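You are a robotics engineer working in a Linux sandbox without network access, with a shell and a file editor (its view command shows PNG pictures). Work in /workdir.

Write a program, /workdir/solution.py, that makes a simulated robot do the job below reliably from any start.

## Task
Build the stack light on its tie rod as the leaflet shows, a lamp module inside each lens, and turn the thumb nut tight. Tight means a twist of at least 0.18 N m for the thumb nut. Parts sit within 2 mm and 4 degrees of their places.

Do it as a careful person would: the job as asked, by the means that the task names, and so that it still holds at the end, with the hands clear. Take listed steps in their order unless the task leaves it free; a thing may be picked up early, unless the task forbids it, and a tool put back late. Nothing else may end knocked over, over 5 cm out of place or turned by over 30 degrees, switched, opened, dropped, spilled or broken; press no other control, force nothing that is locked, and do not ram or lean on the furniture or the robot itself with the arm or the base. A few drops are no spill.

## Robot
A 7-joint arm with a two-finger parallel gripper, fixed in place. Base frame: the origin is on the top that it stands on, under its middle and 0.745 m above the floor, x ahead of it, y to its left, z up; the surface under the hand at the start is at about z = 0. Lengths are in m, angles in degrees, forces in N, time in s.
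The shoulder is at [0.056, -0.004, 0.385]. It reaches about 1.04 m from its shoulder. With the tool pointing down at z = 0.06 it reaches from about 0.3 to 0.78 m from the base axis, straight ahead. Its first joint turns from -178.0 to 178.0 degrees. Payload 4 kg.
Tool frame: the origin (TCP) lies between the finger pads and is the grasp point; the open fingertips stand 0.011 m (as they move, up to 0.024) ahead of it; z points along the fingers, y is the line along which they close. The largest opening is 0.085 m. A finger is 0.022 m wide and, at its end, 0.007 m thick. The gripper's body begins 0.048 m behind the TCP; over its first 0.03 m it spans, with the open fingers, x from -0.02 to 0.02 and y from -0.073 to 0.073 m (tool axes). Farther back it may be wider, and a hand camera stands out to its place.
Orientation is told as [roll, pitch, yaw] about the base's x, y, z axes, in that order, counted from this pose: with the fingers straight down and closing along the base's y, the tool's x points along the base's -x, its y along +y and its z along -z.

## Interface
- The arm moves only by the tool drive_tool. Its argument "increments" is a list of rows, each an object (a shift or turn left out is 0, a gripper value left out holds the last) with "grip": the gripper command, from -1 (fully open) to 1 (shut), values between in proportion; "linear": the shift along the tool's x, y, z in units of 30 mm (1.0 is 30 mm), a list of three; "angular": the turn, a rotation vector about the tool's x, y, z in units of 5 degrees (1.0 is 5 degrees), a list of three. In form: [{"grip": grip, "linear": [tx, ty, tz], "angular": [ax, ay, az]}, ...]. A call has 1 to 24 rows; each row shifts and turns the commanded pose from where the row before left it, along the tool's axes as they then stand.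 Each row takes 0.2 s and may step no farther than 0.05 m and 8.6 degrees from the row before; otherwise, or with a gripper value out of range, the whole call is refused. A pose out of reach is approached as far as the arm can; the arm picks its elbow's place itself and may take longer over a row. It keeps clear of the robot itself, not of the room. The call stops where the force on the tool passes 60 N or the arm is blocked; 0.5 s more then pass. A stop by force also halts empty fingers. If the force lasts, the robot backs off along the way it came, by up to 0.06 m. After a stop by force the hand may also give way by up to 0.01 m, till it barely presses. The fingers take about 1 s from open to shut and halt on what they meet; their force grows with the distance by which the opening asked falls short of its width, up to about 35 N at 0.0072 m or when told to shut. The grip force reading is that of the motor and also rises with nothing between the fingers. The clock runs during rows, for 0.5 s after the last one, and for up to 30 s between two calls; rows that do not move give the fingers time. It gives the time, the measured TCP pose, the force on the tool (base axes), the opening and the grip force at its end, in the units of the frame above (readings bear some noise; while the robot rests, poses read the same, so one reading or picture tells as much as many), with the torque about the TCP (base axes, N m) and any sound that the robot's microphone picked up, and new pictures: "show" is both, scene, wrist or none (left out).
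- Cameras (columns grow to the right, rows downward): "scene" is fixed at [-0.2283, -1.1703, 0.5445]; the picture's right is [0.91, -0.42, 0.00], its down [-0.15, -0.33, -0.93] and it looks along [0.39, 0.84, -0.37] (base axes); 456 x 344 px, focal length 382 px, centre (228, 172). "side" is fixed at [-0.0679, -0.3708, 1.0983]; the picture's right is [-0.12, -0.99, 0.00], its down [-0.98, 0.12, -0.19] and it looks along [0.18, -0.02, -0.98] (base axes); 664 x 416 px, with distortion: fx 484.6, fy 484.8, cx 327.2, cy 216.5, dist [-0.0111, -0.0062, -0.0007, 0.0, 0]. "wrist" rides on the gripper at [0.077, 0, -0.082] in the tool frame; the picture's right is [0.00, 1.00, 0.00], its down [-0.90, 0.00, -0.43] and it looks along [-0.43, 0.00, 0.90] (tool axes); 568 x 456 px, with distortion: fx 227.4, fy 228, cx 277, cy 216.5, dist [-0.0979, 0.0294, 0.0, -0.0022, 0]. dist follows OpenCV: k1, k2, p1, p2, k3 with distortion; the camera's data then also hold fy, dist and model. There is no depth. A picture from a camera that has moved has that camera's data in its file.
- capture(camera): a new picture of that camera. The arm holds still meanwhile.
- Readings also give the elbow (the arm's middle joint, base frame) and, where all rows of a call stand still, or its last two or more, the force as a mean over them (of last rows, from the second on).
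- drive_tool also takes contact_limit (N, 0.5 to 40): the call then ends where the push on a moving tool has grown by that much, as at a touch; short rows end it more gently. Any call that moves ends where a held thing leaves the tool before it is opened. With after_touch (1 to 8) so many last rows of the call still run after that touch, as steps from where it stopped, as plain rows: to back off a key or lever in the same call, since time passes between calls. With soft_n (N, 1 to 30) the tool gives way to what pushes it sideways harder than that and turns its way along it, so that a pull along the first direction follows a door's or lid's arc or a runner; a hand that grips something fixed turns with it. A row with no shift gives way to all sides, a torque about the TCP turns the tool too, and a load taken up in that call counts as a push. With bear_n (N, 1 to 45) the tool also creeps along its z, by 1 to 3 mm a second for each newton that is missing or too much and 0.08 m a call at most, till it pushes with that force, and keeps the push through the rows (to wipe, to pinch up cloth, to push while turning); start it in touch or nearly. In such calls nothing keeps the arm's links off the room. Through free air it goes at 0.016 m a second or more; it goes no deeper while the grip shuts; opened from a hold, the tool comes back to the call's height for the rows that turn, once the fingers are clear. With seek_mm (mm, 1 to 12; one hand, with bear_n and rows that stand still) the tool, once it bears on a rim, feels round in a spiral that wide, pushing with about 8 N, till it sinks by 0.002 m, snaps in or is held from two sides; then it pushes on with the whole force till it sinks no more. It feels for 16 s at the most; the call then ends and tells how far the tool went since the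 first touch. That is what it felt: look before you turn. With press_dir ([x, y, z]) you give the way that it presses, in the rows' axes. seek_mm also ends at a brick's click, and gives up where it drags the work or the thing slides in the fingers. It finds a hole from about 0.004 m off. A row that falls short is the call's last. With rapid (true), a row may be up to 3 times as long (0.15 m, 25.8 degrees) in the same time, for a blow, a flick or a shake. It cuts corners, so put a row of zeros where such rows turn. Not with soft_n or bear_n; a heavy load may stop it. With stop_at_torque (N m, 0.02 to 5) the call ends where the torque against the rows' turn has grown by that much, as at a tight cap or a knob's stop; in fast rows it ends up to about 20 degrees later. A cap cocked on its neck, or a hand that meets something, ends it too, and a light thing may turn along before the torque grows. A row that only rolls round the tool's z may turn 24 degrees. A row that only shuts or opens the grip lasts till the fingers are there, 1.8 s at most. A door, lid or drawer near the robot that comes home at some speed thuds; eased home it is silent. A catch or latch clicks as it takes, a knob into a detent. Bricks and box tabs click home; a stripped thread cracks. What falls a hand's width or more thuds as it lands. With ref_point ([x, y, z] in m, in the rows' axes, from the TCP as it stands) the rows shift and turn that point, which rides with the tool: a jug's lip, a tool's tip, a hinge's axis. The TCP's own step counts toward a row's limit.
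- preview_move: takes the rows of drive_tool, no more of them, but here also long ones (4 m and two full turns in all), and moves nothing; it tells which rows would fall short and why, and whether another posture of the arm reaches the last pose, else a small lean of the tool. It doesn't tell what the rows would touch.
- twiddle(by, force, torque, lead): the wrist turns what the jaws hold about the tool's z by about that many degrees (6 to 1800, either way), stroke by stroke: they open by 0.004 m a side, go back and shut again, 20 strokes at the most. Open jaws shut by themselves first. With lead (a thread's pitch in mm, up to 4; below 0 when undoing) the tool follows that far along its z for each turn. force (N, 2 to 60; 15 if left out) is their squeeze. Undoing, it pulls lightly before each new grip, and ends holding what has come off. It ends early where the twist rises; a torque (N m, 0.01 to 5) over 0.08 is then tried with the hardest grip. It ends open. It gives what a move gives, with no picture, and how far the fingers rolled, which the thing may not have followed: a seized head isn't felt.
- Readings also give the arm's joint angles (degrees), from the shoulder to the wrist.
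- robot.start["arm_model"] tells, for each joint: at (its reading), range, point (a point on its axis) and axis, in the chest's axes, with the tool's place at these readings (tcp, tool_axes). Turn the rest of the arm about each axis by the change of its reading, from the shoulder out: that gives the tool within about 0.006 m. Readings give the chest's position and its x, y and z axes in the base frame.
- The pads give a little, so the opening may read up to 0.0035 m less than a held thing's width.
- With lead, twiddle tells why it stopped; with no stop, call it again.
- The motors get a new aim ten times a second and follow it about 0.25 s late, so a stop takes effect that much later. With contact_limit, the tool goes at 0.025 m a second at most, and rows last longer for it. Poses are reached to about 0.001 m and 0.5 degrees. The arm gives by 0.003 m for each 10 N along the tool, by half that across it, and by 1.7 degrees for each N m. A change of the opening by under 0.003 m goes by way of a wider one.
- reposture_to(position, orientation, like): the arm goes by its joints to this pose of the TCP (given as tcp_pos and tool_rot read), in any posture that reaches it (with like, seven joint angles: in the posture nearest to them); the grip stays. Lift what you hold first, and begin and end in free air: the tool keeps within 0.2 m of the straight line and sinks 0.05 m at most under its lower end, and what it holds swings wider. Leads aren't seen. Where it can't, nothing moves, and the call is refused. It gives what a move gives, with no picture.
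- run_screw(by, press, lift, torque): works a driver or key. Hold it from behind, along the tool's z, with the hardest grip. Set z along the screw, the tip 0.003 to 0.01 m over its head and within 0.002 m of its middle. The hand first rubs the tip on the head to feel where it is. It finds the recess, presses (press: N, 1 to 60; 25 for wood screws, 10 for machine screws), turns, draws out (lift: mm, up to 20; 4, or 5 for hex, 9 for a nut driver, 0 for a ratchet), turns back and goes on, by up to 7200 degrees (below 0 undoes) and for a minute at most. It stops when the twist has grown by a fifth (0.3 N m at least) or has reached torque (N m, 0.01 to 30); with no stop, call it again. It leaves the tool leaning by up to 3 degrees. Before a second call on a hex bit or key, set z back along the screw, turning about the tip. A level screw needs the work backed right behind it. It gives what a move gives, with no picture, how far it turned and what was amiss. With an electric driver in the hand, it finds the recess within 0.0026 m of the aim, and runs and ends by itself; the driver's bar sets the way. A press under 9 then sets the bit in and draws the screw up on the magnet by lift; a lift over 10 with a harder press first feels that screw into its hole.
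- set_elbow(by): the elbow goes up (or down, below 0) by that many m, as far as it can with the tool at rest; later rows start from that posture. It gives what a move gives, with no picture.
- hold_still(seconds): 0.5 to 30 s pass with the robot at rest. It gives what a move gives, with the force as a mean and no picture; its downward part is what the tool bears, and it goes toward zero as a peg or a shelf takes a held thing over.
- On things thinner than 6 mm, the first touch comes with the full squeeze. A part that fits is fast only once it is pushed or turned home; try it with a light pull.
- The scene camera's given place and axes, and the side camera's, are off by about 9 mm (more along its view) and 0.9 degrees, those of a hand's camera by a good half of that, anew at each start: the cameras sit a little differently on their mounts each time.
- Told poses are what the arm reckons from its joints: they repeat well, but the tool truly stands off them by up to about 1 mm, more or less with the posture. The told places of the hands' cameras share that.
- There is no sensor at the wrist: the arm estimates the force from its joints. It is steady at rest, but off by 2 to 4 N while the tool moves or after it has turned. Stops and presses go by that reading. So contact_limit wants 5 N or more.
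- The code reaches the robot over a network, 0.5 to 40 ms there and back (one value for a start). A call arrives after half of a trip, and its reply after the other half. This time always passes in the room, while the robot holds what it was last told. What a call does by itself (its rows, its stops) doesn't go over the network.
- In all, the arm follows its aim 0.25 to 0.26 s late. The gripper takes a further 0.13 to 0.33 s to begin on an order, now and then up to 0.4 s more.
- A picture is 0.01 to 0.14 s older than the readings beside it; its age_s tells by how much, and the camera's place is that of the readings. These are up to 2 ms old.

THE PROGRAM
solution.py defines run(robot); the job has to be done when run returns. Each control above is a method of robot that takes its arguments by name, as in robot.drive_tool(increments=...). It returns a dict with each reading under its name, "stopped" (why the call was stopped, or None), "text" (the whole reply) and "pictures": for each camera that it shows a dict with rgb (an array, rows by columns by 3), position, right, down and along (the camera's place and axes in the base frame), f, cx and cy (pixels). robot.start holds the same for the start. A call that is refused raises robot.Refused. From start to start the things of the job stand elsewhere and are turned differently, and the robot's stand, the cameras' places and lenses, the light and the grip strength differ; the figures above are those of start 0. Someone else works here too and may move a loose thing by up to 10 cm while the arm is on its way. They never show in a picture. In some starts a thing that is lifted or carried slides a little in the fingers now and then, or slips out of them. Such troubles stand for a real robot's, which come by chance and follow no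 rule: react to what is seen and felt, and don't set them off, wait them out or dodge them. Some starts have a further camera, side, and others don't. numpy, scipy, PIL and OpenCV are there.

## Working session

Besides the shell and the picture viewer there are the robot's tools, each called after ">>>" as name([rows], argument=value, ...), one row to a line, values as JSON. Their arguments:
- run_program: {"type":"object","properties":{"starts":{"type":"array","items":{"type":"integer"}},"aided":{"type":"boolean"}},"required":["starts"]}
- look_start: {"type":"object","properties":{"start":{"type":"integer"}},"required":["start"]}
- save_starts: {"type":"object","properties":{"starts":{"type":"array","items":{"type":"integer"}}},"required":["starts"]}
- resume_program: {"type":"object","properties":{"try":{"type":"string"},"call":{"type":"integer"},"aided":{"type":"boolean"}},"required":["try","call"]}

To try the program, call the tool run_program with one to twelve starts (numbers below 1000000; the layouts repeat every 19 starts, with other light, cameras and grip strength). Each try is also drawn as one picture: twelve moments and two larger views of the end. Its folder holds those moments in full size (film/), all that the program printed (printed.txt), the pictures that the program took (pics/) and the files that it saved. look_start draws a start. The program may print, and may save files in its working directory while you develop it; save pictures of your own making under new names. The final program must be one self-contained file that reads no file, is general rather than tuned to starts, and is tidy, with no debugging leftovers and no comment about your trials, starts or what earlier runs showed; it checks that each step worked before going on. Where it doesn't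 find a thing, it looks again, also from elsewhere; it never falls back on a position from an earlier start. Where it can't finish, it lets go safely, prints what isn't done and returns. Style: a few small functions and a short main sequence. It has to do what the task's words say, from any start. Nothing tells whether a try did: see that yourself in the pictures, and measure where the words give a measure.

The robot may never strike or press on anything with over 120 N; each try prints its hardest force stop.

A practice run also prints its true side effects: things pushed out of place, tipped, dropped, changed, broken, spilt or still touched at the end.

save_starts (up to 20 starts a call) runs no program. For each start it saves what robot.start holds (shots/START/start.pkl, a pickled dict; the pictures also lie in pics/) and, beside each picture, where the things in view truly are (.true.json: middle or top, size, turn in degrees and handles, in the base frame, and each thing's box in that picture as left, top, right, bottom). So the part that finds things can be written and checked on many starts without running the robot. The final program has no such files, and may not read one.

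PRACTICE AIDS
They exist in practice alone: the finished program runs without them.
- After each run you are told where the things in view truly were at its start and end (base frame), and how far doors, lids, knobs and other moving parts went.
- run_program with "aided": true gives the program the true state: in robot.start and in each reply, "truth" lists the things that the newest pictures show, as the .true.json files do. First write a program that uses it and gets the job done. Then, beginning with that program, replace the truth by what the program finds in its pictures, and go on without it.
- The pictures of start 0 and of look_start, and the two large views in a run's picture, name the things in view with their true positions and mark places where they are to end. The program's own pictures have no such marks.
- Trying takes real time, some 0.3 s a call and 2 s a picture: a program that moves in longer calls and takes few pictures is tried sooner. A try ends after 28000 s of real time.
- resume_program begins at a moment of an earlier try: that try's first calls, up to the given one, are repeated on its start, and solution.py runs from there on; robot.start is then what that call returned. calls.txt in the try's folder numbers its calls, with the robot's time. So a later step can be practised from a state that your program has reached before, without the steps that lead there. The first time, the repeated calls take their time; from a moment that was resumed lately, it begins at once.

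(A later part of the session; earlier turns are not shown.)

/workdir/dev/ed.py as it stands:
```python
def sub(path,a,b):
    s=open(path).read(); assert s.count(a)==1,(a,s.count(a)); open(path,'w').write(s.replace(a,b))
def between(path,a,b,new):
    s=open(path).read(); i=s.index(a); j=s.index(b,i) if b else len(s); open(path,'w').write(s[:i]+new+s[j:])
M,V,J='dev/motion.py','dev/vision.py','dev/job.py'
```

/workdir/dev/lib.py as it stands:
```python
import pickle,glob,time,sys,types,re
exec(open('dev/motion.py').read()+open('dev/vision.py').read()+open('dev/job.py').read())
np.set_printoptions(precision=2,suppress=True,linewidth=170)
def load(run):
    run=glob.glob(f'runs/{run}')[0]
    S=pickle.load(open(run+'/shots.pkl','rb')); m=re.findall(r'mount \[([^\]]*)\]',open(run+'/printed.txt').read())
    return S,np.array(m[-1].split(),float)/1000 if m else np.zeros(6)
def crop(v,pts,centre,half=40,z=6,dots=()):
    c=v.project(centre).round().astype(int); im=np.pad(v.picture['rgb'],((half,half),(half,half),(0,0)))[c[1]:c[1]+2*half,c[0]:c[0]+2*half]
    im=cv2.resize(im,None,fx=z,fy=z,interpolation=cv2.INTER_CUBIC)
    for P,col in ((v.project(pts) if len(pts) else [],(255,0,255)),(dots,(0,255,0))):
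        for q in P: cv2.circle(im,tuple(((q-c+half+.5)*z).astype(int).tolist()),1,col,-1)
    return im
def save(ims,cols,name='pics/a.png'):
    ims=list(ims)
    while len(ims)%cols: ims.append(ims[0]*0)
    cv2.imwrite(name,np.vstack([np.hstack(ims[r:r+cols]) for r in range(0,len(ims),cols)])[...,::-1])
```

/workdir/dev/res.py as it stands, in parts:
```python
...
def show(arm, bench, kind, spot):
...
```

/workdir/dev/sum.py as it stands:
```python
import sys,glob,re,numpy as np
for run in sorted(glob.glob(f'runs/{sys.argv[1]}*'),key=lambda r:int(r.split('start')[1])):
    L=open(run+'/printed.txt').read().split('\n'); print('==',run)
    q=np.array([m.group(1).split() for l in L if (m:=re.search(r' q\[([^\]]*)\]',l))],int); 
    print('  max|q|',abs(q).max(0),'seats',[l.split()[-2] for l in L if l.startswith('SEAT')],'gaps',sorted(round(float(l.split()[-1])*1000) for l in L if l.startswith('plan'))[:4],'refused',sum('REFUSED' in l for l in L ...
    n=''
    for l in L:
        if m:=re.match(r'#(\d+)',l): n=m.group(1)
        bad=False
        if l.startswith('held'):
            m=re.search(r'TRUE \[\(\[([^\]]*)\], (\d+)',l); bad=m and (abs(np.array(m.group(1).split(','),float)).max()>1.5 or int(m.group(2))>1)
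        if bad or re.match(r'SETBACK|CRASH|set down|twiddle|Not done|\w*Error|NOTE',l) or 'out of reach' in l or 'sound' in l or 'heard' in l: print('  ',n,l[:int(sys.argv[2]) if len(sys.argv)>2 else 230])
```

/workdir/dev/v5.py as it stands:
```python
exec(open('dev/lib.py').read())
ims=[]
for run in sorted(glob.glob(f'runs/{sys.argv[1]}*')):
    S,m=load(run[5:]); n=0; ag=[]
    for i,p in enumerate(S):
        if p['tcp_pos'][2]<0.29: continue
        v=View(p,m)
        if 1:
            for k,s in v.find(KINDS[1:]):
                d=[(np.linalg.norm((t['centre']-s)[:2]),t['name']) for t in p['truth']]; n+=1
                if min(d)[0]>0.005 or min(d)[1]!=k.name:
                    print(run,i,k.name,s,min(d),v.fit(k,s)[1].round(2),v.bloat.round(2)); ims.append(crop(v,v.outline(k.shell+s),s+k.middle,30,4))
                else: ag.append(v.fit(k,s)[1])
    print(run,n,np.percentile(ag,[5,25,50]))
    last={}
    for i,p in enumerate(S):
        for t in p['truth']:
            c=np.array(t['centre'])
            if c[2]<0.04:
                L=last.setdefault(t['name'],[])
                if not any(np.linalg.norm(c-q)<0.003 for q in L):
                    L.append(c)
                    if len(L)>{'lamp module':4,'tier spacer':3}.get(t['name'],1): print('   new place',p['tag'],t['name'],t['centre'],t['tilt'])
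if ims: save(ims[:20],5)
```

View /workdir/pics/a.png

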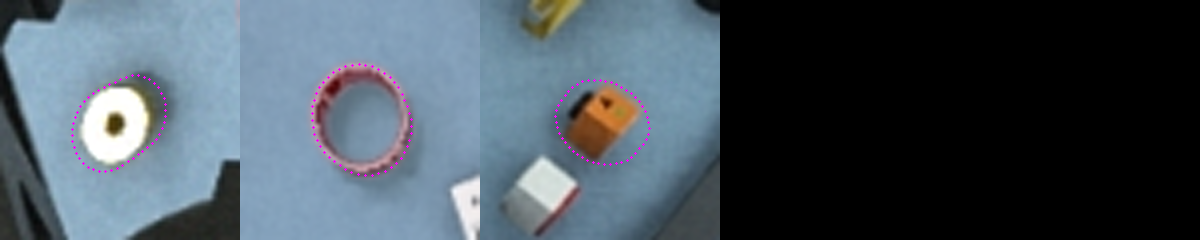

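>>> run_program(starts=[1,3,7,9,10,11,12,13,14,15,16,17], aided=true)

```text
start 1: the program ran to its end; ended at 989 s after 468 calls; force stops 0; side effects: none; picture: runs/033_start1/film.png
truly, at the start (base frame, m): lamp module middle [0.247, 0.779, 0.011], turned -110.0 degrees; white lens middle [0.032, 0.407, 0.016], turned -135.0 degrees; tier spacer middle [0.228, 0.639, 0.009], turned -134.0 degrees; lamp module middle [0.387, 0.518, 0.011], turned -142.0 degrees; green lens middle [0.363, 0.307, 0.016], turned 64.0 degrees; tier spacer middle [0.249, 0.344, 0.009], turned -109.0 degrees; lamp module middle [0.243, 0.549, 0.011], turned -150.0 degrees; yellow lens middle [0.11, 0.481, 0.016], turned -77.0 degrees; tier spacer middle [0.205, 0.174, 0.009], turned 153.0 degrees; lamp module middle [0.34, 0.384, 0.011], turned -132.0 degrees; red lens middle [0.138, 0.318, 0.016], turned 46.0 degrees; top cover middle [0.402, 0.631, 0.009], turned -99.0 degrees; thumb nut middle [0.408, 0.195, 0.007], turned -147.0 degrees
truly, at the end (base frame, m): lamp module middle [0.246, 0.466, 0.076], turned -110.0 degrees; white lens middle [0.246, 0.465, 0.076], turned 87.0 degrees; tier spacer middle [0.246, 0.465, 0.096], turned -144.0 degrees; lamp module middle [0.246, 0.466, 0.155], turned -88.0 degrees; green lens middle [0.246, 0.466, 0.116], turned 84.0 degrees; tier spacer middle [0.247, 0.465, 0.136], turned -75.0 degrees; lamp module middle [0.246, 0.466, 0.195], turned -93.0 degrees; yellow lens middle [0.246, 0.465, 0.156], turned -168.0 degrees; tier spacer middle [0.246, 0.466, 0.175], turned 4.0 degrees; lamp module middle [0.246, 0.466, 0.116], turned -137.0 degrees; red lens middle [0.246, 0.466, 0.195], turned 124.0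 degrees; top cover middle [0.246, 0.465, 0.215], turned -82.0 degrees; thumb nut middle [0.246, 0.465, 0.23], turned 70.0 degrees; stack light leaflet middle [0.573, 0.414, 0.133], turned -87.0 degrees

start 3: the program ran to its end; ended at 892 s after 418 calls; force stops 0; side effects: none; picture: runs/033_start3/film.png
truly, at the start (base frame, m): lamp module middle [-0.004, -0.411, 0.011], turned 94.0 degrees; white lens middle [0.268, -0.342, 0.016], turned -35.0 degrees; tier spacer middle [0.093, -0.322, 0.009], turned 25.0 degrees; lamp module middle [0.185, -0.365, 0.011], turned -4.0 degrees; green lens middle [0.193, -0.51, 0.016], turned -111.0 degrees; tier spacer middle [-0.112, -0.577, 0.009], turned 6.0 degrees; lamp module middle [0.123, -0.39, 0.011], turned 24.0 degrees; yellow lens middle [0.028, -0.568, 0.016], turned -72.0 degrees; tier spacer middle [0.142, -0.641, 0.009], turned -165.0 degrees; lamp module middle [0.059, -0.391, 0.011], turned 168.0 degrees; red lens middle [-0.125, -0.659, 0.016], turned -40.0 degrees; top cover middle [-0.061, -0.456, 0.009], turned -6.0 degrees; thumb nut middle [0.069, -0.771, 0.007], turned -36.0 degrees
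truly, at the end (base frame, m): lamp module middle [0.096, -0.485, 0.076], turned 109.0 degrees; white lens middle [0.096, -0.485, 0.076], turned -152.0 degrees; tier spacer middle [0.095, -0.485, 0.096], turned 41.0 degrees; lamp module middle [0.095, -0.485, 0.155], turned -9.0 degrees; green lens middle [0.095, -0.485, 0.116], turned -136.0 degrees; tier spacer middle [0.095, -0.485, 0.136], turned 1.0 degrees; lamp module middle [0.095, -0.485, 0.116], turned 30.0 degrees; yellow lens middle [0.096, -0.484, 0.156], turned -139.0 degrees; tier spacer middle [0.096, -0.484, 0.175], turned 103.0 degrees; lamp module middle [0.096, -0.484, 0.195], turned -178.0 degrees; red lens middle [0.096, -0.484, 0.195], turned 3.0 degrees; top cover middle [0.096, -0.484, 0.215], turned 11.0 degrees; thumb nut middle [0.096, -0.485, 0.23], turned -119.0 degrees; stack light leaflet middle [0.415, -0.485, 0.133], turned -90.0 degrees

start 7: the program ran to its end; ended at 1005 s after 478 calls; force stops 0; side effects: none; picture: runs/033_start7/film.png
truly, at the start (base frame, m): lamp module middle [0.206, 0.302, 0.011], turned -63.0 degrees; white lens middle [0.395, 0.554, 0.016], turned 122.0 degrees; tier spacer middle [0.054, 0.375, 0.009], turned -36.0 degrees; lamp module middle [0.411, 0.21, 0.011], turned -21.0 degrees; green lens middle [0.448, 0.658, 0.016], turned -164.0 degrees; tier spacer middle [0.173, 0.377, 0.009], turned -30.0 degrees; lamp module middle [0.112, 0.244, 0.011], turned -26.0 degrees; yellow lens middle [0.367, 0.328, 0.016], turned 8.0 degrees; tier spacer middle [0.554, 0.538, 0.009], turned -97.0 degrees; lamp module middle [0.275, 0.563, 0.011], turned -73.0 degrees; red lens middle [0.346, 0.625, 0.016], turned 24.0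 degrees; top cover middle [0.192, 0.554, 0.009], turned -112.0 degrees; thumb nut middle [0.475, 0.517, 0.007], turned 166.0 degrees
truly, at the end (base frame, m): lamp module middle [0.274, 0.411, 0.155], turned 142.0 degrees; white lens middle [0.275, 0.411, 0.076], turned 52.0 degrees; tier spacer middle [0.275, 0.411, 0.136], turned -156.0 degrees; lamp module middle [0.276, 0.412, 0.076], turned 14.0 degrees; green lens middle [0.274, 0.411, 0.116], turned 126.0 degrees; tier spacer middle [0.274, 0.411, 0.175], turned -132.0 degrees; lamp module middle [0.275, 0.411, 0.195], turned 101.0 degrees; yellow lens middle [0.274, 0.411, 0.156], turned -58.0 degrees; tier spacer middle [0.275, 0.411, 0.096], turned -67.0 degrees; lamp module middle [0.274, 0.411, 0.116], turned -97.0 degrees; red lens middle [0.274, 0.411, 0.195], turned -63.0 degrees; top cover middle [0.274, 0.411, 0.215], turned -176.0 degrees; thumb nut middle [0.275, 0.411, 0.23], turned 71.0 degrees; stack light leaflet middle [0.039, 0.61, 0.133], turned 46.0 degrees

start 9: the program ran to its end; ended at 885 s after 415 calls; force stops 0; side effects: none; picture: runs/033_start9/film.png
truly, at the start (base frame, m): lamp module middle [0.694, -0.224, 0.011], turned -161.0 degrees; white lens middle [0.339, -0.274, 0.016], turned 147.0 degrees; tier spacer middle [0.711, -0.288, 0.009], turned -70.0 degrees; lamp module middle [0.501, -0.076, 0.011], turned -118.0 degrees; green lens middle [0.505, -0.349, 0.016], turned 84.0 degrees; tier spacer middle [0.448, -0.142, 0.009], turned -88.0 degrees; lamp module middle [0.569, -0.141, 0.011], turned -96.0 degrees; yellow lens middle [0.604, -0.372, 0.016], turned 131.0 degrees; tier spacer middle [0.447, -0.007, 0.009], turned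 158.0 degrees; lamp module middle [0.426, -0.292, 0.011], turned -155.0 degrees; red lens middle [0.434, -0.225, 0.016], turned -33.0 degrees; top cover middle [0.465, -0.418, 0.009], turned 94.0 degrees; thumb nut middle [0.323, -0.359, 0.007], turned 11.0 degrees
truly, at the end (base frame, m): lamp module middle [0.565, -0.247, 0.116], turned -161.0 degrees; white lens middle [0.565, -0.246, 0.076], turned -173.0 degrees; tier spacer middle [0.565, -0.247, 0.096], turned -58.0 degrees; lamp module middle [0.565, -0.247, 0.076], turned -143.0 degrees; green lens middle [0.565, -0.247, 0.116], turned 59.0 degrees; tier spacer middle [0.565, -0.247, 0.136], turned -76.0 degrees; lamp module middle [0.565, -0.246, 0.155], turned -116.0 degrees; yellow lens middle [0.565, -0.247, 0.156], turned 75.0 degrees; tier spacer middle [0.565, -0.247, 0.175], turned 35.0 degrees; lamp module middle [0.565, -0.247, 0.195], turned 121.0 degrees; red lens middle [0.565, -0.247, 0.195], turned -37.0 degrees; top cover middle [0.564, -0.246, 0.215], turned 99.0 degrees; thumb nut middle [0.565, -0.246, 0.23], turned -75.0 degrees; stack light leaflet middle [0.595, -0.568, 0.133], turned 179.0 degrees

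start 10: the program ran to its end; ended at 831 s after 394 calls; force stops 0; side effects: none; picture: runs/033_start10/film.png
truly, at the start (base frame, m): lamp module middle [0.341, 0.133, 0.011], turned 17.0 degrees; white lens middle [0.546, 0.072, 0.016], turned 52.0 degrees; tier spacer middle [0.619, 0.212, 0.009], turned -140.0 degrees; lamp module middle [0.714, 0.281, 0.011], turned -70.0 degrees; green lens middle [0.61, 0.113, 0.016], turned -156.0 degrees; tier spacer middle [0.497, -0.149, 0.009], turned -42.0 degrees; lamp module middle [0.728, 0.175, 0.011], turned -76.0 degrees; yellow lens middle [0.532, 0.259, 0.016], turned 54.0 degrees; tier spacer middle [0.494, -0.011, 0.009], turned 32.0 degrees; lamp module middle [0.759, 0.383, 0.011], turned 34.0 degrees; red lens middle [0.402, 0.078, 0.016], turned 81.0 degrees; top cover middle [0.411, 0.247, 0.009], turned 86.0 degrees; thumb nut middle [0.644, 0.285, 0.007], turned 52.0 degrees; stack light leaflet middle [0.739, -0.019, 0.133], turned -135.0 degrees
truly, at the end (base frame, m): lamp module middle [0.503, 0.154, 0.195], turned 107.0 degrees; white lens middle [0.503, 0.155, 0.076], turned -6.0 degrees; tier spacer middle [0.503, 0.154, 0.096], turned -99.0 degrees; lamp module middle [0.503, 0.155, 0.076], turned -66.0 degrees; green lens middle [0.503, 0.155, 0.116], turned -84.0 degrees; tier spacer middle [0.503, 0.154, 0.136], turned -79.0 degrees; lamp module middle [0.503, 0.155, 0.116], turned -59.0 degrees; yellow lens middle [0.503, 0.154, 0.156], turned 31.0 degrees; tier spacer middle [0.503, 0.155, 0.175], turned -32.0 degrees; lamp module middle [0.503, 0.154, 0.155], turned 26.0 degrees; red lens middle [0.503, 0.155, 0.195], turned 134.0 degrees; top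 cover middle [0.502, 0.155, 0.215], turned 59.0 degrees; thumb nut middle [0.503, 0.155, 0.23], turned -51.0 degrees; stack light leaflet middle [0.739, -0.019, 0.133], turned -135.0 degrees

start 11: the program ran to its end; ended at 953 s after 444 calls; force stops 0; side effects: none; picture: runs/033_start11/film.png
truly, at the start (base frame, m): lamp module middle [0.293, -0.271, 0.011], turned 175.0 degrees; white lens middle [0.124, -0.324, 0.016], turned -31.0 degrees; tier spacer middle [0.358, -0.201, 0.009], turned 108.0 degrees; lamp module middle [0.209, -0.294, 0.011], turned -94.0 degrees; green lens middle [0.078, -0.488, 0.016], turned 163.0 degrees; tier spacer middle [0.162, -0.533, 0.009], turned -136.0 degrees; lamp module middle [0.295, -0.364, 0.011], turned 116.0 degrees; yellow lens middle [0.331, -0.454, 0.016], turned 164.0 degrees; tier spacer middle [0.3, -0.706, 0.009], turned 38.0 degrees; lamp module middle [0.381, -0.571, 0.011], turned -20.0 degrees; red lens middle [0.316, -0.562, 0.016], turned 161.0 degrees; top cover middle [0.365, -0.357, 0.009], turned 174.0 degrees; thumb nut middle [-0.009, -0.537, 0.007], turned -141.0 degrees
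truly, at the end (base frame, m): lamp module middle [0.196, -0.434, 0.076], turned 174.0 degrees; white lens middle [0.196, -0.435, 0.076], turned -6.0 degrees; tier spacer middle [0.196, -0.435, 0.136], turned 121.0 degrees; lamp module middle [0.196, -0.435, 0.155], turned -85.0 degrees; green lens middle [0.196, -0.435, 0.116], turned 112.0 degrees; tier spacer middle [0.196, -0.434, 0.175], turned 148.0 degrees; lamp module middle [0.196, -0.434, 0.116], turned 101.0 degrees; yellow lens middle [0.196, -0.435, 0.156], turned 143.0 degrees; tier spacer middle [0.196, -0.435, 0.096], turned 24.0 degrees; lamp module middle [0.196, -0.435, 0.195], turned -126.0 degrees; red lens middle [0.196, -0.434, 0.195], turned 140.0 degrees; top cover middle [0.196, -0.434, 0.215], turned 81.0 degrees; thumb nut middle [0.196, -0.435, 0.23], turned 133.0 degrees; stack light leaflet middle [0.516, -0.463, 0.133], turned -90.0 degrees

start 12: the program ran to its end; ended at 980 s after 459 calls; force stops 0; side effects: none; picture: runs/033_start12/film.png
truly, at the start (base frame, m): lamp module middle [0.451, 0.196, 0.011], turned 109.0 degrees; white lens middle [0.581, 0.226, 0.016], turned -157.0 degrees; tier spacer middle [0.24, 0.226, 0.009], turned -128.0 degrees; lamp module middle [0.169, 0.223, 0.011], turned -81.0 degrees; green lens middle [0.485, -0.008, 0.016], turned -83.0 degrees; tier spacer middle [0.349, -0.063, 0.009], turned 117.0 degrees; lamp module middle [0.436, -0.085, 0.011], turned -136.0 degrees; yellow lens middle [0.599, 0.025, 0.016], turned -65.0 degrees; tier spacer middle [0.734, 0.262, 0.009], turned -52.0 degrees; lamp module middle [0.363, 0.176, 0.011], turned 117.0 degrees; red lens middle [0.676, 0.089, 0.016], turned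 -91.0 degrees; top cover middle [0.241, 0.035, 0.009], turned -73.0 degrees; thumb nut middle [0.375, 0.241, 0.007], turned 143.0 degrees; stack light leaflet middle [0.377, 0.418, 0.133], turned 1.0 degrees
truly, at the end (base frame, m): lamp module middle [0.435, 0.095, 0.076], turned 83.0 degrees; white lens middle [0.435, 0.096, 0.076], turned 168.0 degrees; tier spacer middle [0.435, 0.095, 0.175], turned 79.0 degrees; lamp module middle [0.435, 0.096, 0.195], turned 63.0 degrees; green lens middle [0.435, 0.096, 0.116], turned 17.0 degrees; tier spacer middle [0.435, 0.096, 0.096], turned 158.0 degrees; lamp module middle [0.435, 0.095, 0.155], turned -42.0 degrees; yellow lens middle [0.436, 0.096, 0.155], turned 3.0 degrees; tier spacer middle [0.436, 0.096, 0.136], turned -93.0 degrees; lamp module middle [0.435, 0.096, 0.116], turned 105.0 degrees; red lens middle [0.435, 0.095, 0.195], turned -94.0 degrees; top cover middle [0.435, 0.095, 0.215], turned 107.0 degrees; thumb nut middle [0.435, 0.096, 0.23], turned 10.0 degrees; stack light leaflet middle [0.377, 0.418, 0.133], turned 1.0 degrees

start 13: the program ran to its end; ended at 907 s after 435 calls; force stops 0; side effects: none; picture: runs/033_start13/film.png
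truly, at the start (base frame, m): lamp module middle [0.378, -0.189, 0.011], turned 163.0 degrees; white lens middle [0.166, -0.672, 0.016], turned -35.0 degrees; tier spacer middle [0.068, -0.442, 0.009], turned -115.0 degrees; lamp module middle [0.207, -0.244, 0.011], turned 141.0 degrees; green lens middle [0.244, -0.515, 0.016], turned -152.0 degrees; tier spacer middle [0.148, -0.483, 0.009], turned -106.0 degrees; lamp module middle [0.409, -0.29, 0.011], turned 61.0 degrees; yellow lens middle [0.416, -0.366, 0.016], turned 108.0 degrees; tier spacer middle [0.321, -0.556, 0.009], turned -108.0 degrees; lamp module middle [0.319, -0.283, 0.011], turned -53.0 degrees; red lens middle [0.413, -0.679, 0.016], turned -178.0 degrees; top cover middle [0.334, -0.463, 0.009], turned -41.0 degrees; thumb nut middle [0.04, -0.347, 0.007], turned 91.0 degrees
truly, at the end (base frame, m): lamp module middle [0.246, -0.386, 0.116], turned 144.0 degrees; white lens middle [0.246, -0.385, 0.076], turned -1.0 degrees; tier spacer middle [0.246, -0.386, 0.096], turned -20.0 degrees; lamp module middle [0.246, -0.385, 0.155], turned 160.0 degrees; green lens middle [0.246, -0.386, 0.116], turned 133.0 degrees; tier spacer middle [0.246, -0.386, 0.136], turned -155.0 degrees; lamp module middle [0.245, -0.385, 0.195], turned 28.0 degrees; yellow lens middle [0.246, -0.385, 0.155], turned 67.0 degrees; tier spacer middle [0.245, -0.386, 0.175], turned 171.0 degrees; lamp module middle [0.246, -0.386, 0.076], turned -63.0 degrees; red lens middle [0.245, -0.386, 0.195], turned 104.0 degrees; top cover middle [0.245, -0.385, 0.215], turned 178.0 degrees; thumb nut middle [0.246, -0.385, 0.23], turned -14.0 degrees; stack light leaflet middle [0.577, -0.383, 0.133], turned -89.0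 degrees

start 14: the program ran to its end; ended at 844 s after 395 calls; force stops 0; side effects: none; picture: runs/033_start14/film.png
truly, at the start (base frame, m): lamp module middle [0.484, -0.066, 0.011], turned 107.0 degrees; white lens middle [0.316, 0.282, 0.016], turned -127.0 degrees; tier spacer middle [0.769, 0.296, 0.009], turned 15.0 degrees; lamp module middle [0.728, 0.231, 0.011], turned 23.0 degrees; green lens middle [0.634, 0.102, 0.016], turned -75.0 degrees; tier spacer middle [0.497, 0.288, 0.009], turned -10.0 degrees; lamp module middle [0.612, 0.193, 0.011], turned -42.0 degrees; yellow lens middle [0.372, -0.05, 0.016], turned -96.0 degrees; tier spacer middle [0.493, 0.026, 0.009], turned 76.0 degrees; lamp module middle [0.344, 0.124, 0.011], turned 117.0 degrees; red lens middle [0.429, -0.18, 0.016], turned -146.0 degrees; top cover middle [0.72, 0.135, 0.009], turned 60.0 degrees; thumb nut middle [0.418, 0.321, 0.007], turned -5.0 degrees
truly, at the end (base frame, m): lamp module middle [0.503, 0.155, 0.116], turned 136.0 degrees; white lens middle [0.504, 0.155, 0.076], turned 112.0 degrees; tier spacer middle [0.503, 0.155, 0.096], turned 28.0 degrees; lamp module middle [0.503, 0.154, 0.076], turned 28.0 degrees; green lens middle [0.504, 0.155, 0.116], turned -22.0 degrees; tier spacer middle [0.503, 0.155, 0.136], turned -36.0 degrees; lamp module middle [0.503, 0.155, 0.155], turned -8.0 degrees; yellow lens middle [0.503, 0.155, 0.156], turned -48.0 degrees; tier spacer middle [0.503, 0.155, 0.175], turned 88.0 degrees; lamp module middle [0.503, 0.155, 0.195], turned -160.0 degrees; red lens middle [0.504, 0.155, 0.195], turned -101.0 degrees; top cover middle [0.503, 0.155, 0.215], turned 71.0 degrees; thumb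 nut middle [0.503, 0.155, 0.23], turned -152.0 degrees; stack light leaflet middle [0.731, -0.088, 0.133], turned -134.0 degrees

start 15: the program ran to its end; ended at 947 s after 450 calls; force stops 0; side effects: none; picture: runs/033_start15/film.png
truly, at the start (base frame, m): lamp module middle [0.678, 0.092, 0.011], turned -136.0 degrees; white lens middle [0.462, 0.1, 0.016], turned -40.0 degrees; tier spacer middle [0.443, 0.299, 0.009], turned -13.0 degrees; lamp module middle [0.559, 0.305, 0.011], turned -86.0 degrees; green lens middle [0.725, -0.001, 0.016], turned 79.0 degrees; tier spacer middle [0.805, 0.262, 0.009], turned 154.0 degrees; lamp module middle [0.294, 0.286, 0.011], turned -5.0 degrees; yellow lens middle [0.588, 0.171, 0.016], turned 74.0 degrees; tier spacer middle [0.536, 0.371, 0.009], turned 158.0 degrees; lamp module middle [0.68, 0.146, 0.011], turned 65.0 degrees; red lens middle [0.557, 0.064, 0.016], turned 159.0 degrees; top cover middle [0.37, 0.074, 0.009], turned 105.0 degrees; thumb nut middle [0.638, 0.275, 0.007], turned 10.0 degrees
truly, at the end (base frame, m): lamp module middle [0.485, 0.195, 0.155], turned -93.0 degrees; white lens middle [0.485, 0.196, 0.076], turned -36.0 degrees; tier spacer middle [0.485, 0.195, 0.096], turned -23.0 degrees; lamp module middle [0.486, 0.195, 0.116], turned -111.0 degrees; green lens middle [0.485, 0.196, 0.116], turned 119.0 degrees; tier spacer middle [0.486, 0.195, 0.136], turned 139.0 degrees; lamp module middle [0.485, 0.195, 0.076], turned -37.0 degrees; yellow lens middle [0.486, 0.195, 0.155], turned -79.0 degrees; tier spacer middle [0.485, 0.195, 0.175], turned 95.0 degrees; lamp module middle [0.485, 0.195, 0.195], turned 12.0 degrees; red lens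 middle [0.485, 0.195, 0.195], turned 125.0 degrees; top cover middle [0.484, 0.195, 0.215], turned 72.0 degrees; thumb nut middle [0.485, 0.196, 0.23], turned -120.0 degrees; stack light leaflet middle [0.49, 0.523, 0.133], turned 2.0 degrees

start 16: the program ran to its end; ended at 1002 s after 480 calls; force stops 0; side effects: none; picture: runs/033_start16/film.png
truly, at the start (base frame, m): lamp module middle [0.011, -0.464, 0.011], turned 147.0 degrees; white lens middle [0.305, -0.55, 0.016], turned -156.0 degrees; tier spacer middle [0.199, -0.503, 0.009], turned 43.0 degrees; lamp module middle [0.069, -0.341, 0.011], turned 132.0 degrees; green lens middle [0.22, -0.674, 0.016], turned 111.0 degrees; tier spacer middle [0.066, -0.235, 0.009], turned 140.0 degrees; lamp module middle [0.304, -0.137, 0.011], turned -34.0 degrees; yellow lens middle [0.141, -0.633, 0.016], turned 128.0 degrees; tier spacer middle [0.297, -0.372, 0.009], turned -51.0 degrees; lamp module middle [0.222, -0.288, 0.011], turned 77.0 degrees; red lens middle [-0.052, -0.475, 0.016], turned 171.0 degrees; top cover middle [0.28, -0.27, 0.009], turned -173.0 degrees; thumb nut middle [0.087, -0.442, 0.007], turned 87.0 degrees; stack light leaflet middle [0.473, -0.403, 0.133], turned -92.0 degrees
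truly, at the end (base frame, m): lamp module middle [0.146, -0.385, 0.076], turned -136.0 degrees; white lens middle [0.146, -0.385, 0.076], turned 93.0 degrees; tier spacer middle [0.146, -0.385, 0.136], turned -78.0 degrees; lamp module middle [0.146, -0.385, 0.195], turned -32.0 degrees; green lens middle [0.146, -0.385, 0.116], turned 36.0 degrees; tier spacer middle [0.146, -0.386, 0.096], turned 175.0 degrees; lamp module middle [0.146, -0.385, 0.155], turned -35.0 degrees; yellow lens middle [0.146, -0.385, 0.156], turned 63.0 degrees; tier spacer middle [0.146, -0.385, 0.175], turned 127.0 degrees; lamp module middle [0.146, -0.385, 0.116], turned 82.0 degrees; red lens middle [0.146, -0.385, 0.195], turned -117.0 degrees; top cover middle [0.146, -0.384, 0.215], turned 164.0 degrees; thumb nut middle [0.146, -0.385, 0.23], turned 14.0 degrees; stack light leaflet middle [0.473, -0.403, 0.133], turned -92.0 degrees

start 17: the program ran to its end; ended at 1212 s after 463 calls; force stops 0; side effects: none; picture: runs/033_start17/film.png
truly, at the start (base frame, m): lamp module middle [0.133, 0.623, 0.011], turned 123.0 degrees; white lens middle [0.217, 0.577, 0.016], turned 39.0 degrees; tier spacer middle [0.096, 0.468, 0.009], turned -161.0 degrees; lamp module middle [0.384, 0.324, 0.011], turned 177.0 degrees; green lens middle [0.193, 0.351, 0.016], turned 177.0 degrees; tier spacer middle [0.056, 0.309, 0.009], turned 161.0 degrees; lamp module middle [0.417, 0.708, 0.011], turned 33.0 degrees; yellow lens middle [0.263, 0.329, 0.016], turned -73.0 degrees; tier spacer middle [0.395, 0.476, 0.009], turned -91.0 degrees; lamp module middle [0.342, 0.621, 0.011], turned 123.0 degrees; red lens middle [0.401, 0.158, 0.016], turned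 -123.0 degrees; top cover middle [0.283, 0.787, 0.009], turned 150.0 degrees; thumb nut middle [0.28, 0.631, 0.007], turned -177.0 degrees
truly, at the end (base frame, m): lamp module middle [0.246, 0.465, 0.155], turned 88.0 degrees; white lens middle [0.246, 0.465, 0.076], turned 35.0 degrees; tier spacer middle [0.246, 0.465, 0.175], turned 105.0 degrees; lamp module middle [0.245, 0.465, 0.195], turned -159.0 degrees; green lens middle [0.246, 0.465, 0.116], turned -110.0 degrees; tier spacer middle [0.245, 0.465, 0.136], turned -92.0 degrees; lamp module middle [0.246, 0.465, 0.076], turned 47.0 degrees; yellow lens middle [0.246, 0.466, 0.156], turned -46.0 degrees; tier spacer middle [0.246, 0.465, 0.096], turned -15.0 degrees; lamp module middle [0.246, 0.465, 0.115], turned 138.0 degrees; red lens middle [0.246, 0.465, 0.195], turned -60.0 degrees; top cover middle [0.245, 0.465, 0.215], turned 152.0 degrees; thumb nut middle [0.246, 0.465, 0.23], turned -86.0 degrees; stack light leaflet middle [0.56, 0.504, 0.133], turned -93.0 degrees
```

```bash
cd /workdir && cp solution.py old/solution_033.py && python3 - <<'E'
exec(open('dev/ed.py').read())
sub('dev/sum.py',"'gaps',","'press',[l.split()[-1] for l in L if l.startswith('PRESS')],'gaps',")
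E
python3 dev/sum.py 033 170 | tr -d "'"; python3 dev/v5.py 033 | grep -v conveyor
```

```text
== runs/033_start1
  max|q| [102  91  47 137 163 110 176] seats [-0.1, 3.3, 0.1, 6.9, 4.3, 3.6, 0.0, 3.5, 0.0, 0.2, -0.2, 0.0, 1.4, -0.1, -0.3, -0.3, 0.4] press [0.6, -0.0, 0.1, 0.5, -0.2, 0.2, 0.5, -0.4, -0.2, 0.1, -0.5, 0.2, -8.7, 0.5] gaps [3, 4, 7, 8] refused 1
   59 held lamp module [1.2 0.2 0. ] 0.29 -1.05 TRUE [([-2.0, 0.0, 1.0], 0)]
   113 held white lens [1.6 0.5 0. ] 0.24 0.71 TRUE [([0.0, 0.0, -0.0], 2)]
   136 held tier spacer [-1.6  0.2  0. ] 0.0 -1.84 TRUE [([-3.0, 0.0, -7.0], 0)]
   139 held tier spacer [-4.6  1.7  0. ] 0.14 0.68 TRUE [([-3.0, -0.0, -7.0], 0)]
   143 held tier spacer [-1.8  0.4  0. ] 0.0 -1.88 TRUE [([-3.0, -0.0, -4.0], 0)]
   147 held tier spacer [-4.8  1.5  0. ] 0.0 2.91 TRUE [([-3.0, 1.0, -4.0], 0)]
   167 held lamp module [1.2 0.3 0. ] 0.29 -0.98 TRUE [([-2.0, -0.0, 0.0], 0)]
   418 #418 mount/attempt/slide_on/go_over/travel/sweep t720.5 p[299.9 417.5 299.7] F[1.6 1.1 -0.3] o16.5 g0 q[56 29 -6 88 3 63 4] STOP {heard: thud, stopped in row 13: t
   418 SETBACK the arm was held up on its way
   460 twiddle  0.254
   461 twiddle  0.253
   462 twiddle the twist at the wrist rose to the torque asked for 0.2514
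== runs/033_start3
  max|q| [131  79  72 136 132  83 171] seats [-0.1, -0.4, 2.0, 1.2, -0.3, 0.1, -0.2, -0.3, -0.2, -0.1, -0.5, -0.9, 0.0, 0.3] press [-0.0, -0.7, -0.5, -0.1, -0.7, -0.4, -0.1, -0.6, -0.8, -0.2, -1.2, -0.3, 0.2] gaps [3, 5, 6, 6] refused 0
   382 set down thumb nut [ 0.22  -0.476  0.   ] 0.9 0.011923333225553015
   408 held thumb nut [ 1.  -0.6  0. ] 0.33 0.03 TRUE [([2.0, 1.0, 0.0], 1)]
   411 twiddle  0.2535
   412 twiddle  0.2527
   413 twiddle the twist at the wrist rose to the torque asked for 0.2517
== runs/033_start7
  max|q| [ 98  81  58 137 175  99 175] seats [0.0, -0.2, 0.0, -0.2, -0.3, -0.5, -0.1, -0.4, -0.5, -0.4, -0.5, -0.3, 1.7, -2.8] press [0.1, -0.3, -0.4, 0.2, -0.4, -0.4, 0.1, -0.5, -0.6, -0.2, -0.8, -0.2, 0.2] gaps [-36, -27, 4, 5] refused 14
   457 twiddle  0.2507
   458 twiddle  0.2488
   459 twiddle the twist at the wrist rose to the torque asked for 0.2472
== runs/033_start9
  max|q| [ 73  77  51 135 148  93 164] seats [0.1, -0.1, 0.0, -0.2, -0.1, -0.2, -0.1, -0.3, -0.3, -0.1, -0.5, -0.5, 0.4] press [1.0, 0.4, 0.5, 0.9, 0.4, -8.3, 0.3, 0.6, -0.0, 0.2, 0.6, -0.2, 0.6, 0.8] gaps [6, 6, 8, 10] refused 0
   176 SETBACK the arm was held up on its way
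   226 held lamp module [-0.2 -0.5  0. ] 0.29 -1.0 TRUE [([-1.0, 0.0, 0.0], 2)]
   407 twiddle  0.2535
   408 twiddle  0.2536
   409 twiddle  0.2518
   410 twiddle the twist at the wrist rose to the torque asked for 0.2518
== runs/033_start10
  max|q| [ 69  88 119 134 160 118 176] seats [0.0, -0.8, 1.1, 0.0, 0.1, -1.3, -0.1, -0.2, -1.2, -0.3, -0.2, -0.2, 0.8] press [-0.2, -0.9, -0.6, -0.0, -0.6, -0.5, -0.0, -0.8, -1.0, -0.2, -0.9, -0.2, -0.5] gaps [5, 7, 7, 7] refused 0
   383 twiddle  0.2525
   384 twiddle  0.2489
   385 twiddle it turns too hard, or the strokes slip, at about 0.19 N m 0.2468
   387 #387 mount/attempt/tighten t821.5 p[502.4 154.4 246.7] F[2.7 2.6 0.4] o25.2 g24 q[58 85 118 98 -80 117 -175]  {out of reach, approached as far as the arm can: row 12 (
   393 #393 mount/press_home/line t829.9 p[500.7 152.7 290.1] F[1.4 -1.6 1.3] o10.4 g0 q[58 79 119 95 -75 117 -175]  {out of reach, approached as far as the arm can: row 2 (r
== runs/033_start11
  max|q| [117  74  72 137 140  82 168] seats [-2.0, 3.0, -0.2, 1.1, 0.0, -0.1, 0.7, -0.2, -0.4, -0.1, -0.3, -0.5, 1.7, 1.4, 0.5] press [0.5, -0.1, -0.1, 0.2, -0.2, -0.2, 0.3, -0.5, -0.3, 0.3, -0.5, 0.3, -8.7, 0.3] gaps [-8, -2, 2, 4] refused 0
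   62 held lamp module [-0.1  0.2  0. ] 0.16 -1.17 TRUE [([-2.0, -0.0, 3.0], 0)]
   397 #397 mount/attempt/slide_on/go_over/travel/rise/line t688.0 p[-8.2 -536.4 300.5] F[0.7 0.1 -0.4] o16.4 g0 q[-98 36 -2 75 1 69 2] STOP {heard: thud, stopped in row 8
   397 SETBACK the arm was held up on its way
   437 twiddle  0.2541
   438 twiddle  0.2519
   439 twiddle the twist at the wrist rose to the torque asked for 0.2501
== runs/033_start12
  max|q| [ 76  84  76 136 163 110 176] seats [-0.2, -0.5, 3.1, 3.2, 3.1, 0.5, 3.2, 0.0, -0.4, 0.0, -0.7, 0.4, 45.2, 0.1, -0.7, 0.1, 0.8] press [0.6, -0.0, 0.2, 0.6, 0.1, 0.2, 0.4, -0.1, -0.1, 0.4, -0.4, 0.3, 0.6] gaps [3, 4, 5, 9] refused 4
   70 held lamp module [0.9 0.1 0. ] 0.26 -0.69 TRUE [([-2.0, -0.0, -0.0], 0)]
   96 held white lens [ 1.  -0.1  0. ] 0.31 0.31 TRUE [([-2.0, -0.0, -0.0], 0)]
   121 held tier spacer [ 0.3 -0.   0. ] 0.26 -1.23 TRUE [([-2.0, 0.0, -0.0], 0)]
   125 held tier spacer [ 0.8 -0.1  0. ] 0.26 -1.35 TRUE [([-2.0, 0.0, -0.0], 0)]
   129 held tier spacer [ 0.8 -0.2  0. ] 0.27 -1.35 TRUE [([-2.0, -1.0, -0.0], 0)]
   149 held lamp module [ 0.4 -0.3  0. ] 0.24 -0.12 TRUE [([-2.0, -0.0, -0.0], 0)]
   445 held thumb nut [ 0.5 -0.8  0. ] 0.33 -0.8 TRUE [([-2.0, 1.0, -1.0], 0)]
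   448 twiddle  0.2549
   449 twiddle  0.2536
   450 twiddle the twist at the wrist rose to the torque asked for 0.2526
== runs/033_start13
  max|q| [118  77  76 138 152  96 176] seats [0.0, 0.3, -0.3, -0.1, -0.3, -0.6, -0.5, -0.4, -0.4, -0.6, -0.8, -0.5, 1.0] press [0.5, -0.1, -0.1, 0.6, -0.1, -0.1, 0.1, -0.4, -0.3, 0.2, -0.7, 0.2, 0.4] gaps [5, 6, 7, 7] refused 0
   425 twiddle  0.2552
   426 twiddle  0.2542
   427 twiddle it turns too hard, or the strokes slip, at about 0.23 N m 0.2526
== runs/033_start14
  max|q| [ 57  86  60 135 160  95 176] seats [0.8, -0.5, 0.6, -0.1, 0.2, 0.8, -0.3, -0.5, -0.7, -1.1, -0.8, -0.1, 0.3] press [0.5, -0.3, -0.5, 0.3, -0.5, -0.3, -0.1, -0.7, -0.8, -0.2, -0.8, -0.4, -8.1, -0.1] gaps [6, 9, 10, 10] refused 0
   60 held lamp module [ 0.  -0.1  0. ] 0.3 -0.62 TRUE [([2.0, 1.0, 0.0], 0)]
   98 held white lens [0.3 0.1 0. ] 0.36 0.31 TRUE [([3.0, 1.0, 1.0], 0)]
   120 held tier spacer [-0.3  0.1  0. ] 0.36 -1.01 TRUE [([2.0, 1.0, -0.0], 0)]
   186 held tier spacer [0.4 0.2 0. ] 0.38 -0.69 TRUE [([2.0, 1.0, 0.0], 0)]
   208 held lamp module [-0.3 -0.1  0. ] 0.32 -0.31 TRUE [([2.0, 0.0, 0.0], 0)]
   252 held tier spacer [-0.2 -0.1  0. ] 0.47 -0.78 TRUE [([2.0, 1.0, 1.0], 0)]
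   302 held red lens [-0.  -0.1  0. ] 0.5 -0.4 TRUE [([3.0, 1.0, 1.0], 0)]
   324 held top cover [-0.6 -0.2  0. ] 0.45 -0.75 TRUE [([2.0, 1.0, 0.0], 0)]
   347 SETBACK the fingers missed the thumb nut
   385 held thumb nut [0.  0.6 0. ] 0.32 -0.27 TRUE [([3.0, 0.0, 0.0], 0)]
   388 twiddle  0.2524
   389 twiddle  0.2492
   390 twiddle the twist at the wrist rose to the torque asked for 0.247
== runs/033_start15
  max|q| [ 86  86  58 136 140 106 176] seats [0.0, -0.1, 0.1, -0.2, -0.1, -0.6, -0.4, -0.6, -0.4, -1.0, -0.7, -0.6, 1.8, -3.1] press [1.0, 0.6, 0.6, -8.4, 1.0, 0.5, 0.5, 0.9, 0.2, 0.4, 0.4, -0.0, 0.6, 0.7] gaps [-3, -1, 3, 3] refused 1
   147 SETBACK the lamp module does not stay in one place
   432 held thumb nut [ 1.7 -0.7  0. ] 0.3 -0.26 TRUE [([1.0, -0.0, -2.0], 0)]
   435 held thumb nut [ 1.1 -0.4  0. ] 0.3 -0.42 TRUE [([1.0, 0.0, -2.0], 0)]
   439 twiddle  0.2484
   440 twiddle  0.2481
   441 twiddle it turns too hard, or the strokes slip, at about 0.21 N m 0.2479
== runs/033_start16
  max|q| [132  77  81 138 162 104 171] seats [0.4, 3.5, -0.3, -0.1, -0.2, -0.2, 0.5, -0.4, -0.2, 1.3, -0.9, 3.3, -1.8, -0.5, 0.2] press [0.1, -0.5, -0.4, 0.1, -0.5, -0.4, -0.2, -1.0, -0.5, -0.4, -0.8, -0.4, 0.2] gaps [-8, -8, -1, 0] refused 0
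   406 held red lens [ 2.  -0.6  0. ] 0.02 -0.29 TRUE [([-6.0, -0.0, 1.0], 0)]
   409 held red lens [-2.2 -1.1  0. ] 0.06 -0.1 TRUE [([-6.0, 1.0, 2.0], 0)]
   473 twiddle  0.2529
   474 twiddle  0.2509
   475 twiddle the twist at the wrist rose to the torque asked for 0.2493
== runs/033_start17
  max|q| [105  88  63 136 175 106 176] seats [-0.7, -0.1, 2.2, 1.8, 2.2, -0.1, 0.1, 0.2, -0.3, 0.2, 1.6, -0.2, -0.2, -0.3, -0.9, 0.6, -3.9] press [0.6, 0.1, 0.1, 0.8, 0.4, 0.3, 0.6, 0.1, 0.0, 0.5, -0.2, 0.5, -8.1, 1.0] gaps [7, 8, 8, 9] refused 17
   324 held top cover [0.6 0.3 0. ] 0.43 -0.25 TRUE [([2.0, -0.0, 1.0], 0)]
   354 twiddle the grip shut on nothing 0.2644
   355 #355 mount/attempt/tighten t686.9 p[246.8 470.7 263.5] F[-1.0 0.5 0.0] o0.0 g36 q[63 34 -7 87 3 59 -22] STOP {heard: thud, thud, stops so far: 3, fingers rolled
   355 twiddle the grip shut on nothing 0.2635
   356 twiddle the jaws are shut, and hold nothing 0.2635
   357 twiddle the jaws are shut, and hold nothing 0.2635
   358 twiddle the jaws are shut, and hold nothing 0.2635
   359 twiddle the jaws are shut, and hold nothing 0.2635
   360 twiddle the jaws are shut, and hold nothing 0.2635
   360 SETBACK the thumb nut does not come tight
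   386 set down thumb nut [0.268 0.676 0.   ] 0.9 0.011955537832178093
   402 set down thumb nut [0.268 0.628 0.   ] 0.9 0.011995074553379753
   428 held thumb nut [0.5 0.5 0. ] 0.0 -1.64 TRUE [([0.0, -0.0, 1.0], 180)]
   431 twiddle  0.2521
   432 twiddle  0.2533
   433 twiddle  0.2579
   434 twiddle  0.2589
   435 twiddle  0.2592
   436 twiddle  0.2598
   437 twiddle the jaws are shut, and hold nothing 0.2616
   437 SETBACK the thumb nut does not come tight
runs/033_start1 37 lamp module [0.28 0.5  0.  ] (np.float64(0.04922376790675021), 'green lens') 0.51 -1.27
runs/033_start1 110 [0.56 0.76 0.84]
   new place 421 mount/attempt/empty_hand/view thumb nut [0.354, 0.35, 0.007] 0
runs/033_start10 102 [0.56 0.77 0.86]
runs/033_start11 126 [0.71 0.83 0.88]
   new place 400 mount/attempt/empty_hand/view thumb nut [0.067, -0.543, 0.007] 0
runs/033_start12 111 [0.6  0.85 0.91]
runs/033_start13 123 [0.67 0.8  0.87]
runs/033_start14 0 lamp module [ 0.42  0.32 -0.  ] (np.float64(0.0021762822072253336), 'thumb nut') 0.77 -0.48
runs/033_start14 3 lamp module [0.42 0.32 0.  ] (np.float64(0.0023891110713652724), 'thumb nut') 0.68 -0.55
runs/033_start14 13 lamp module [0.42 0.32 0.  ] (np.float64(0.0024039215577153347), 'thumb nut') 0.67 -0.59
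runs/033_start14 84 [0.51 0.79 0.88]
   new place 351 mount/attempt/empty_hand/view thumb nut [0.333, 0.309, 0.007] 0
runs/033_start15 147 [0.61 0.77 0.84]
runs/033_start16 81 [0.64 0.84 0.88]Traceback (most recent call last):
  File "/workdir/dev/v5.py", line 11, in <module>
    if min(d)[0]>0.005 or min(d)[1]!=k.name:
       ~~~^^^
ValueError: min() iterable argument is empty
```

```bash
cd /workdir && cat > dev/show.sh <<'E'
#!/bin/bash
# show.sh RUN from to [width]
awk -v a=$2 -v b=$3 '/^#[0-9]/{n=substr($1,2)+0} n>=a&&n<=b' runs/$1/printed.txt | sed 's#mount/attempt/##; s#slide_on/##; s#go_over/travel/##' | cut -c1-${4:-230}
E
chmod +x dev/show.sh; dev/show.sh 033_start17 338 356 420; echo; dev/show.sh 033_start17 428 440 420
```

```text
#338 fetch/pick/sweep t610.1 p[279.6 631.2 299.5] F[0.9 -2.2 0.9] o32.4 g0 q[71 57 1 33 -1 90 0]  {'stops so far': '3'} 
#339 fetch/pick/sweep/reposture t611.0 p[279.1 631.0 299.9] F[1.6 -0.1 0.7] o32.4 g0 q[71 57 1 34 -1 89 0]  {'stops so far': '3'} 
#340 fetch/pick/view PIC 49 
plan thumb nut [279.4 630.1   0. ] [0. 0. 1.] 0 0.01197183557564688
#341 fetch/pick/grip t612.8 p[279.2 631.1 300.0] F[1.3 -0.4 0.7] o38.4 g0 q[71 57 1 34 -1 89 0]  {'stops so far': '3'} 
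#342 fetch/pick/line t614.7 p[279.2 630.8 81.8] F[1.2 -0.7 1.5] o38.4 g0 q[71 68 0 50 0 62 -1]  {'stops so far': '3'} 
#343 fetch/pick/view PIC 50 
close thumb nut [279.2 630.    0. ] 0.8 -0.27
#344 fetch/pick/line t615.5 p[278.9 630.3 75.2] F[0.7 -0.2 2.3] o38.4 g0 q[71 69 0 50 0 61 -1]  {'stops so far': '3'} 
#345 fetch/pick/feel/line t618.1 p[279.0 630.1 26.4] F[1.9 -0.7 -1.1] o38.4 g0 q[71 73 0 50 0 57 -1]  {'stops so far': '3'} 
#346 fetch/pick/grip t619.4 p[279.0 630.0 26.4] F[2.0 -1.3 -0.7] o25.6 g36 q[71 73 0 50 0 57 -1]  {'stops so far': '3'} 
#347 rise/line t621.7 p[278.9 629.4 300.4] F[1.3 -1.5 -1.2] o25.6 g35 q[71 57 0 34 0 89 -1]  {'stops so far': '3'} 
#348 sweep t623.2 p[245.1 464.8 300.2] F[1.3 -0.6 -2.6] o25.6 g35 q[66 31 -2 85 1 64 0]  {'stops so far': '3'} 
#349 sweep/reposture t624.0 p[245.0 464.8 300.1] F[1.1 -1.2 -2.7] o25.6 g35 q[67 31 -2 85 1 64 0]  {'stops so far': '3'} 
#350 line t624.7 p[244.9 464.7 280.2] F[0.0 -1.6 -1.6] o25.6 g35 q[66 32 -2 86 1 61 0]  {'stops so far': '3'} 
#351 check_held/view PIC 51 [('thumb nut', [0.245, 0.466, 0.261], 0)]
held thumb nut [0.1 0.5 0. ] 0.31 -0.48 TRUE [([1.0, 0.0, 0.0], 0)]
#352 feel/line t625.9 p[244.8 464.9 265.1] F[1.3 0.2 -0.7] o25.6 g35 q[66 33 -2 88 1 59 0]  {'stops so far': '3'} 
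#353 feel/line t627.7 p[245.6 463.9 256.0] F[0.5 0.9 -3.1] o25.6 g35 q[66 34 -2 88 1 58 0] STOP {'stops so far': '3'} 
SEAT thumb nut 0.6 0.0256
#354 tighten t665.0 p[238.1 469.6 264.4] F[0.1 1.1 -0.1] o13.9 g44 q[65 34 -5 88 2 58 -22] STOP {'stops so far': '3', 'fingers rolled': '380.0', 'strokes': '3'} T[-0.1, -0.02, -0.1]
twiddle the grip shut on nothing 0.2644
#355 tighten t686.9 p[246.8 470.7 263.5] F[-1.0 0.5 0.0] o0.0 g36 q[63 34 -7 87 3 59 -22] STOP {'heard': 'thud, thud', 'stops so far': '3', 'fingers rolled': '180.0', 'strokes': '2'} T[-0.05, -0.17, -0.15]
twiddle the grip shut on nothing 0.2635
#356 tighten t688.9 p[246.8 470.7 263.5] F[-0.7 0.5 -0.1] o0.0 g36 q[63 34 -7 87 3 59 -22] STOP {'stops so far': '3', 'fingers rolled': '0.0', 'strokes': '0'} T[-0.1, -0.16, -0.16]
twiddle the jaws are shut, and hold nothing 0.2635

#428 check_held/view PIC 59 [('thumb nut', [0.245, 0.465, 0.261], 180)]
held thumb nut [0.5 0.5 0. ] 0.0 -1.64 TRUE [([0.0, -0.0, 1.0], 180)]
#429 feel/line t804.3 p[245.4 465.7 265.5] F[-0.4 -0.2 0.8] o25.6 g35 q[68 33 -1 88 1 59 0]  {'stops so far': '3'} 
#430 feel/line t806.4 p[245.4 465.7 251.7] F[0.0 0.6 -0.9] o25.6 g36 q[68 34 -1 89 1 57 0]  {'stops so far': '3'} 
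SEAT thumb nut -3.9 0.0256
#431 tighten t871.1 p[246.3 465.2 252.1] F[0.4 -1.3 1.7] o38.4 g0 q[94 39 42 90 -29 62 -175]  {'stops so far': '3', 'fingers rolled': '920.0', 'strokes': '6'} T[0.04, 0.16, 0.13]
twiddle  0.2521
#432 tighten t931.6 p[245.4 464.9 253.3] F[-0.2 0.4 2.3] o38.4 g0 q[94 39 44 90 -30 63 -175]  {'stops so far': '3', 'fingers rolled': '720.0', 'strokes': '5'} T[-0.1, 0.07, 0.14]
twiddle  0.2533
#433 tighten t998.4 p[244.5 465.3 257.9] F[-0.4 -0.1 1.7] o38.4 g0 q[96 39 45 90 -30 63 -175]  {'stops so far': '3', 'fingers rolled': '720.0', 'strokes': '5'} T[0.04, -0.06, 0.06]
twiddle  0.2579
#434 tighten t1064.0 p[245.3 464.3 258.9] F[-0.2 -0.1 1.2] o24.8 g0 q[96 39 46 90 -30 63 -176]  {'stops so far': '3', 'fingers rolled': '720.0', 'strokes': '5'} T[-0.05, 0.13, 0.13]
twiddle  0.2589
#435 tighten t1133.1 p[245.4 464.6 259.2] F[0.1 -0.1 1.3] o24.8 g0 q[97 39 47 91 -31 63 -175]  {'stops so far': '3', 'fingers rolled': '720.0', 'strokes': '5'} T[0.08, 0.14, 0.06]
twiddle  0.2592
#436 tighten t1196.5 p[244.9 463.8 259.8] F[-0.1 0.1 0.6] o23.6 g0 q[98 39 48 91 -31 63 -175]  {'stops so far': '3', 'fingers rolled': '540.0', 'strokes': '4'} T[-0.22, 0.06, 0.09]
twiddle  0.2598
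#437 tighten t1198.8 p[244.3 464.6 261.6] F[-0.4 -0.6 0.5] o0.0 g35 q[98 39 49 91 -31 63 -176] STOP {'stops so far': '3', 'fingers rolled': '0.0', 'strokes': '0'} T[-0.04, -0.09, 0.11]
twiddle the jaws are shut, and hold nothing 0.2616
SETBACK the thumb nut does not come tight
#438 empty_hand/grip t1200.4 p[244.3 464.6 261.5] F[-0.5 -0.7 1.3] o37.9 g0 q[98 39 49 91 -31 63 -176]  {'stops so far': '3'} 
#439 empty_hand/rise/line t1201.3 p[244.5 464.4 299.8] F[-0.2 0.6 1.0] o37.9 g0 q[101 38 54 88 -31 69 -176]  {'stops so far': '3'} 
#440 empty_hand/grip t1203.0 p[244.7 464.3 300.0] F[-0.2 0.4 1.1] o85.2 g0 q[101 38 54 88 -31 69 -176]  {'stops so far': '3'} 
```

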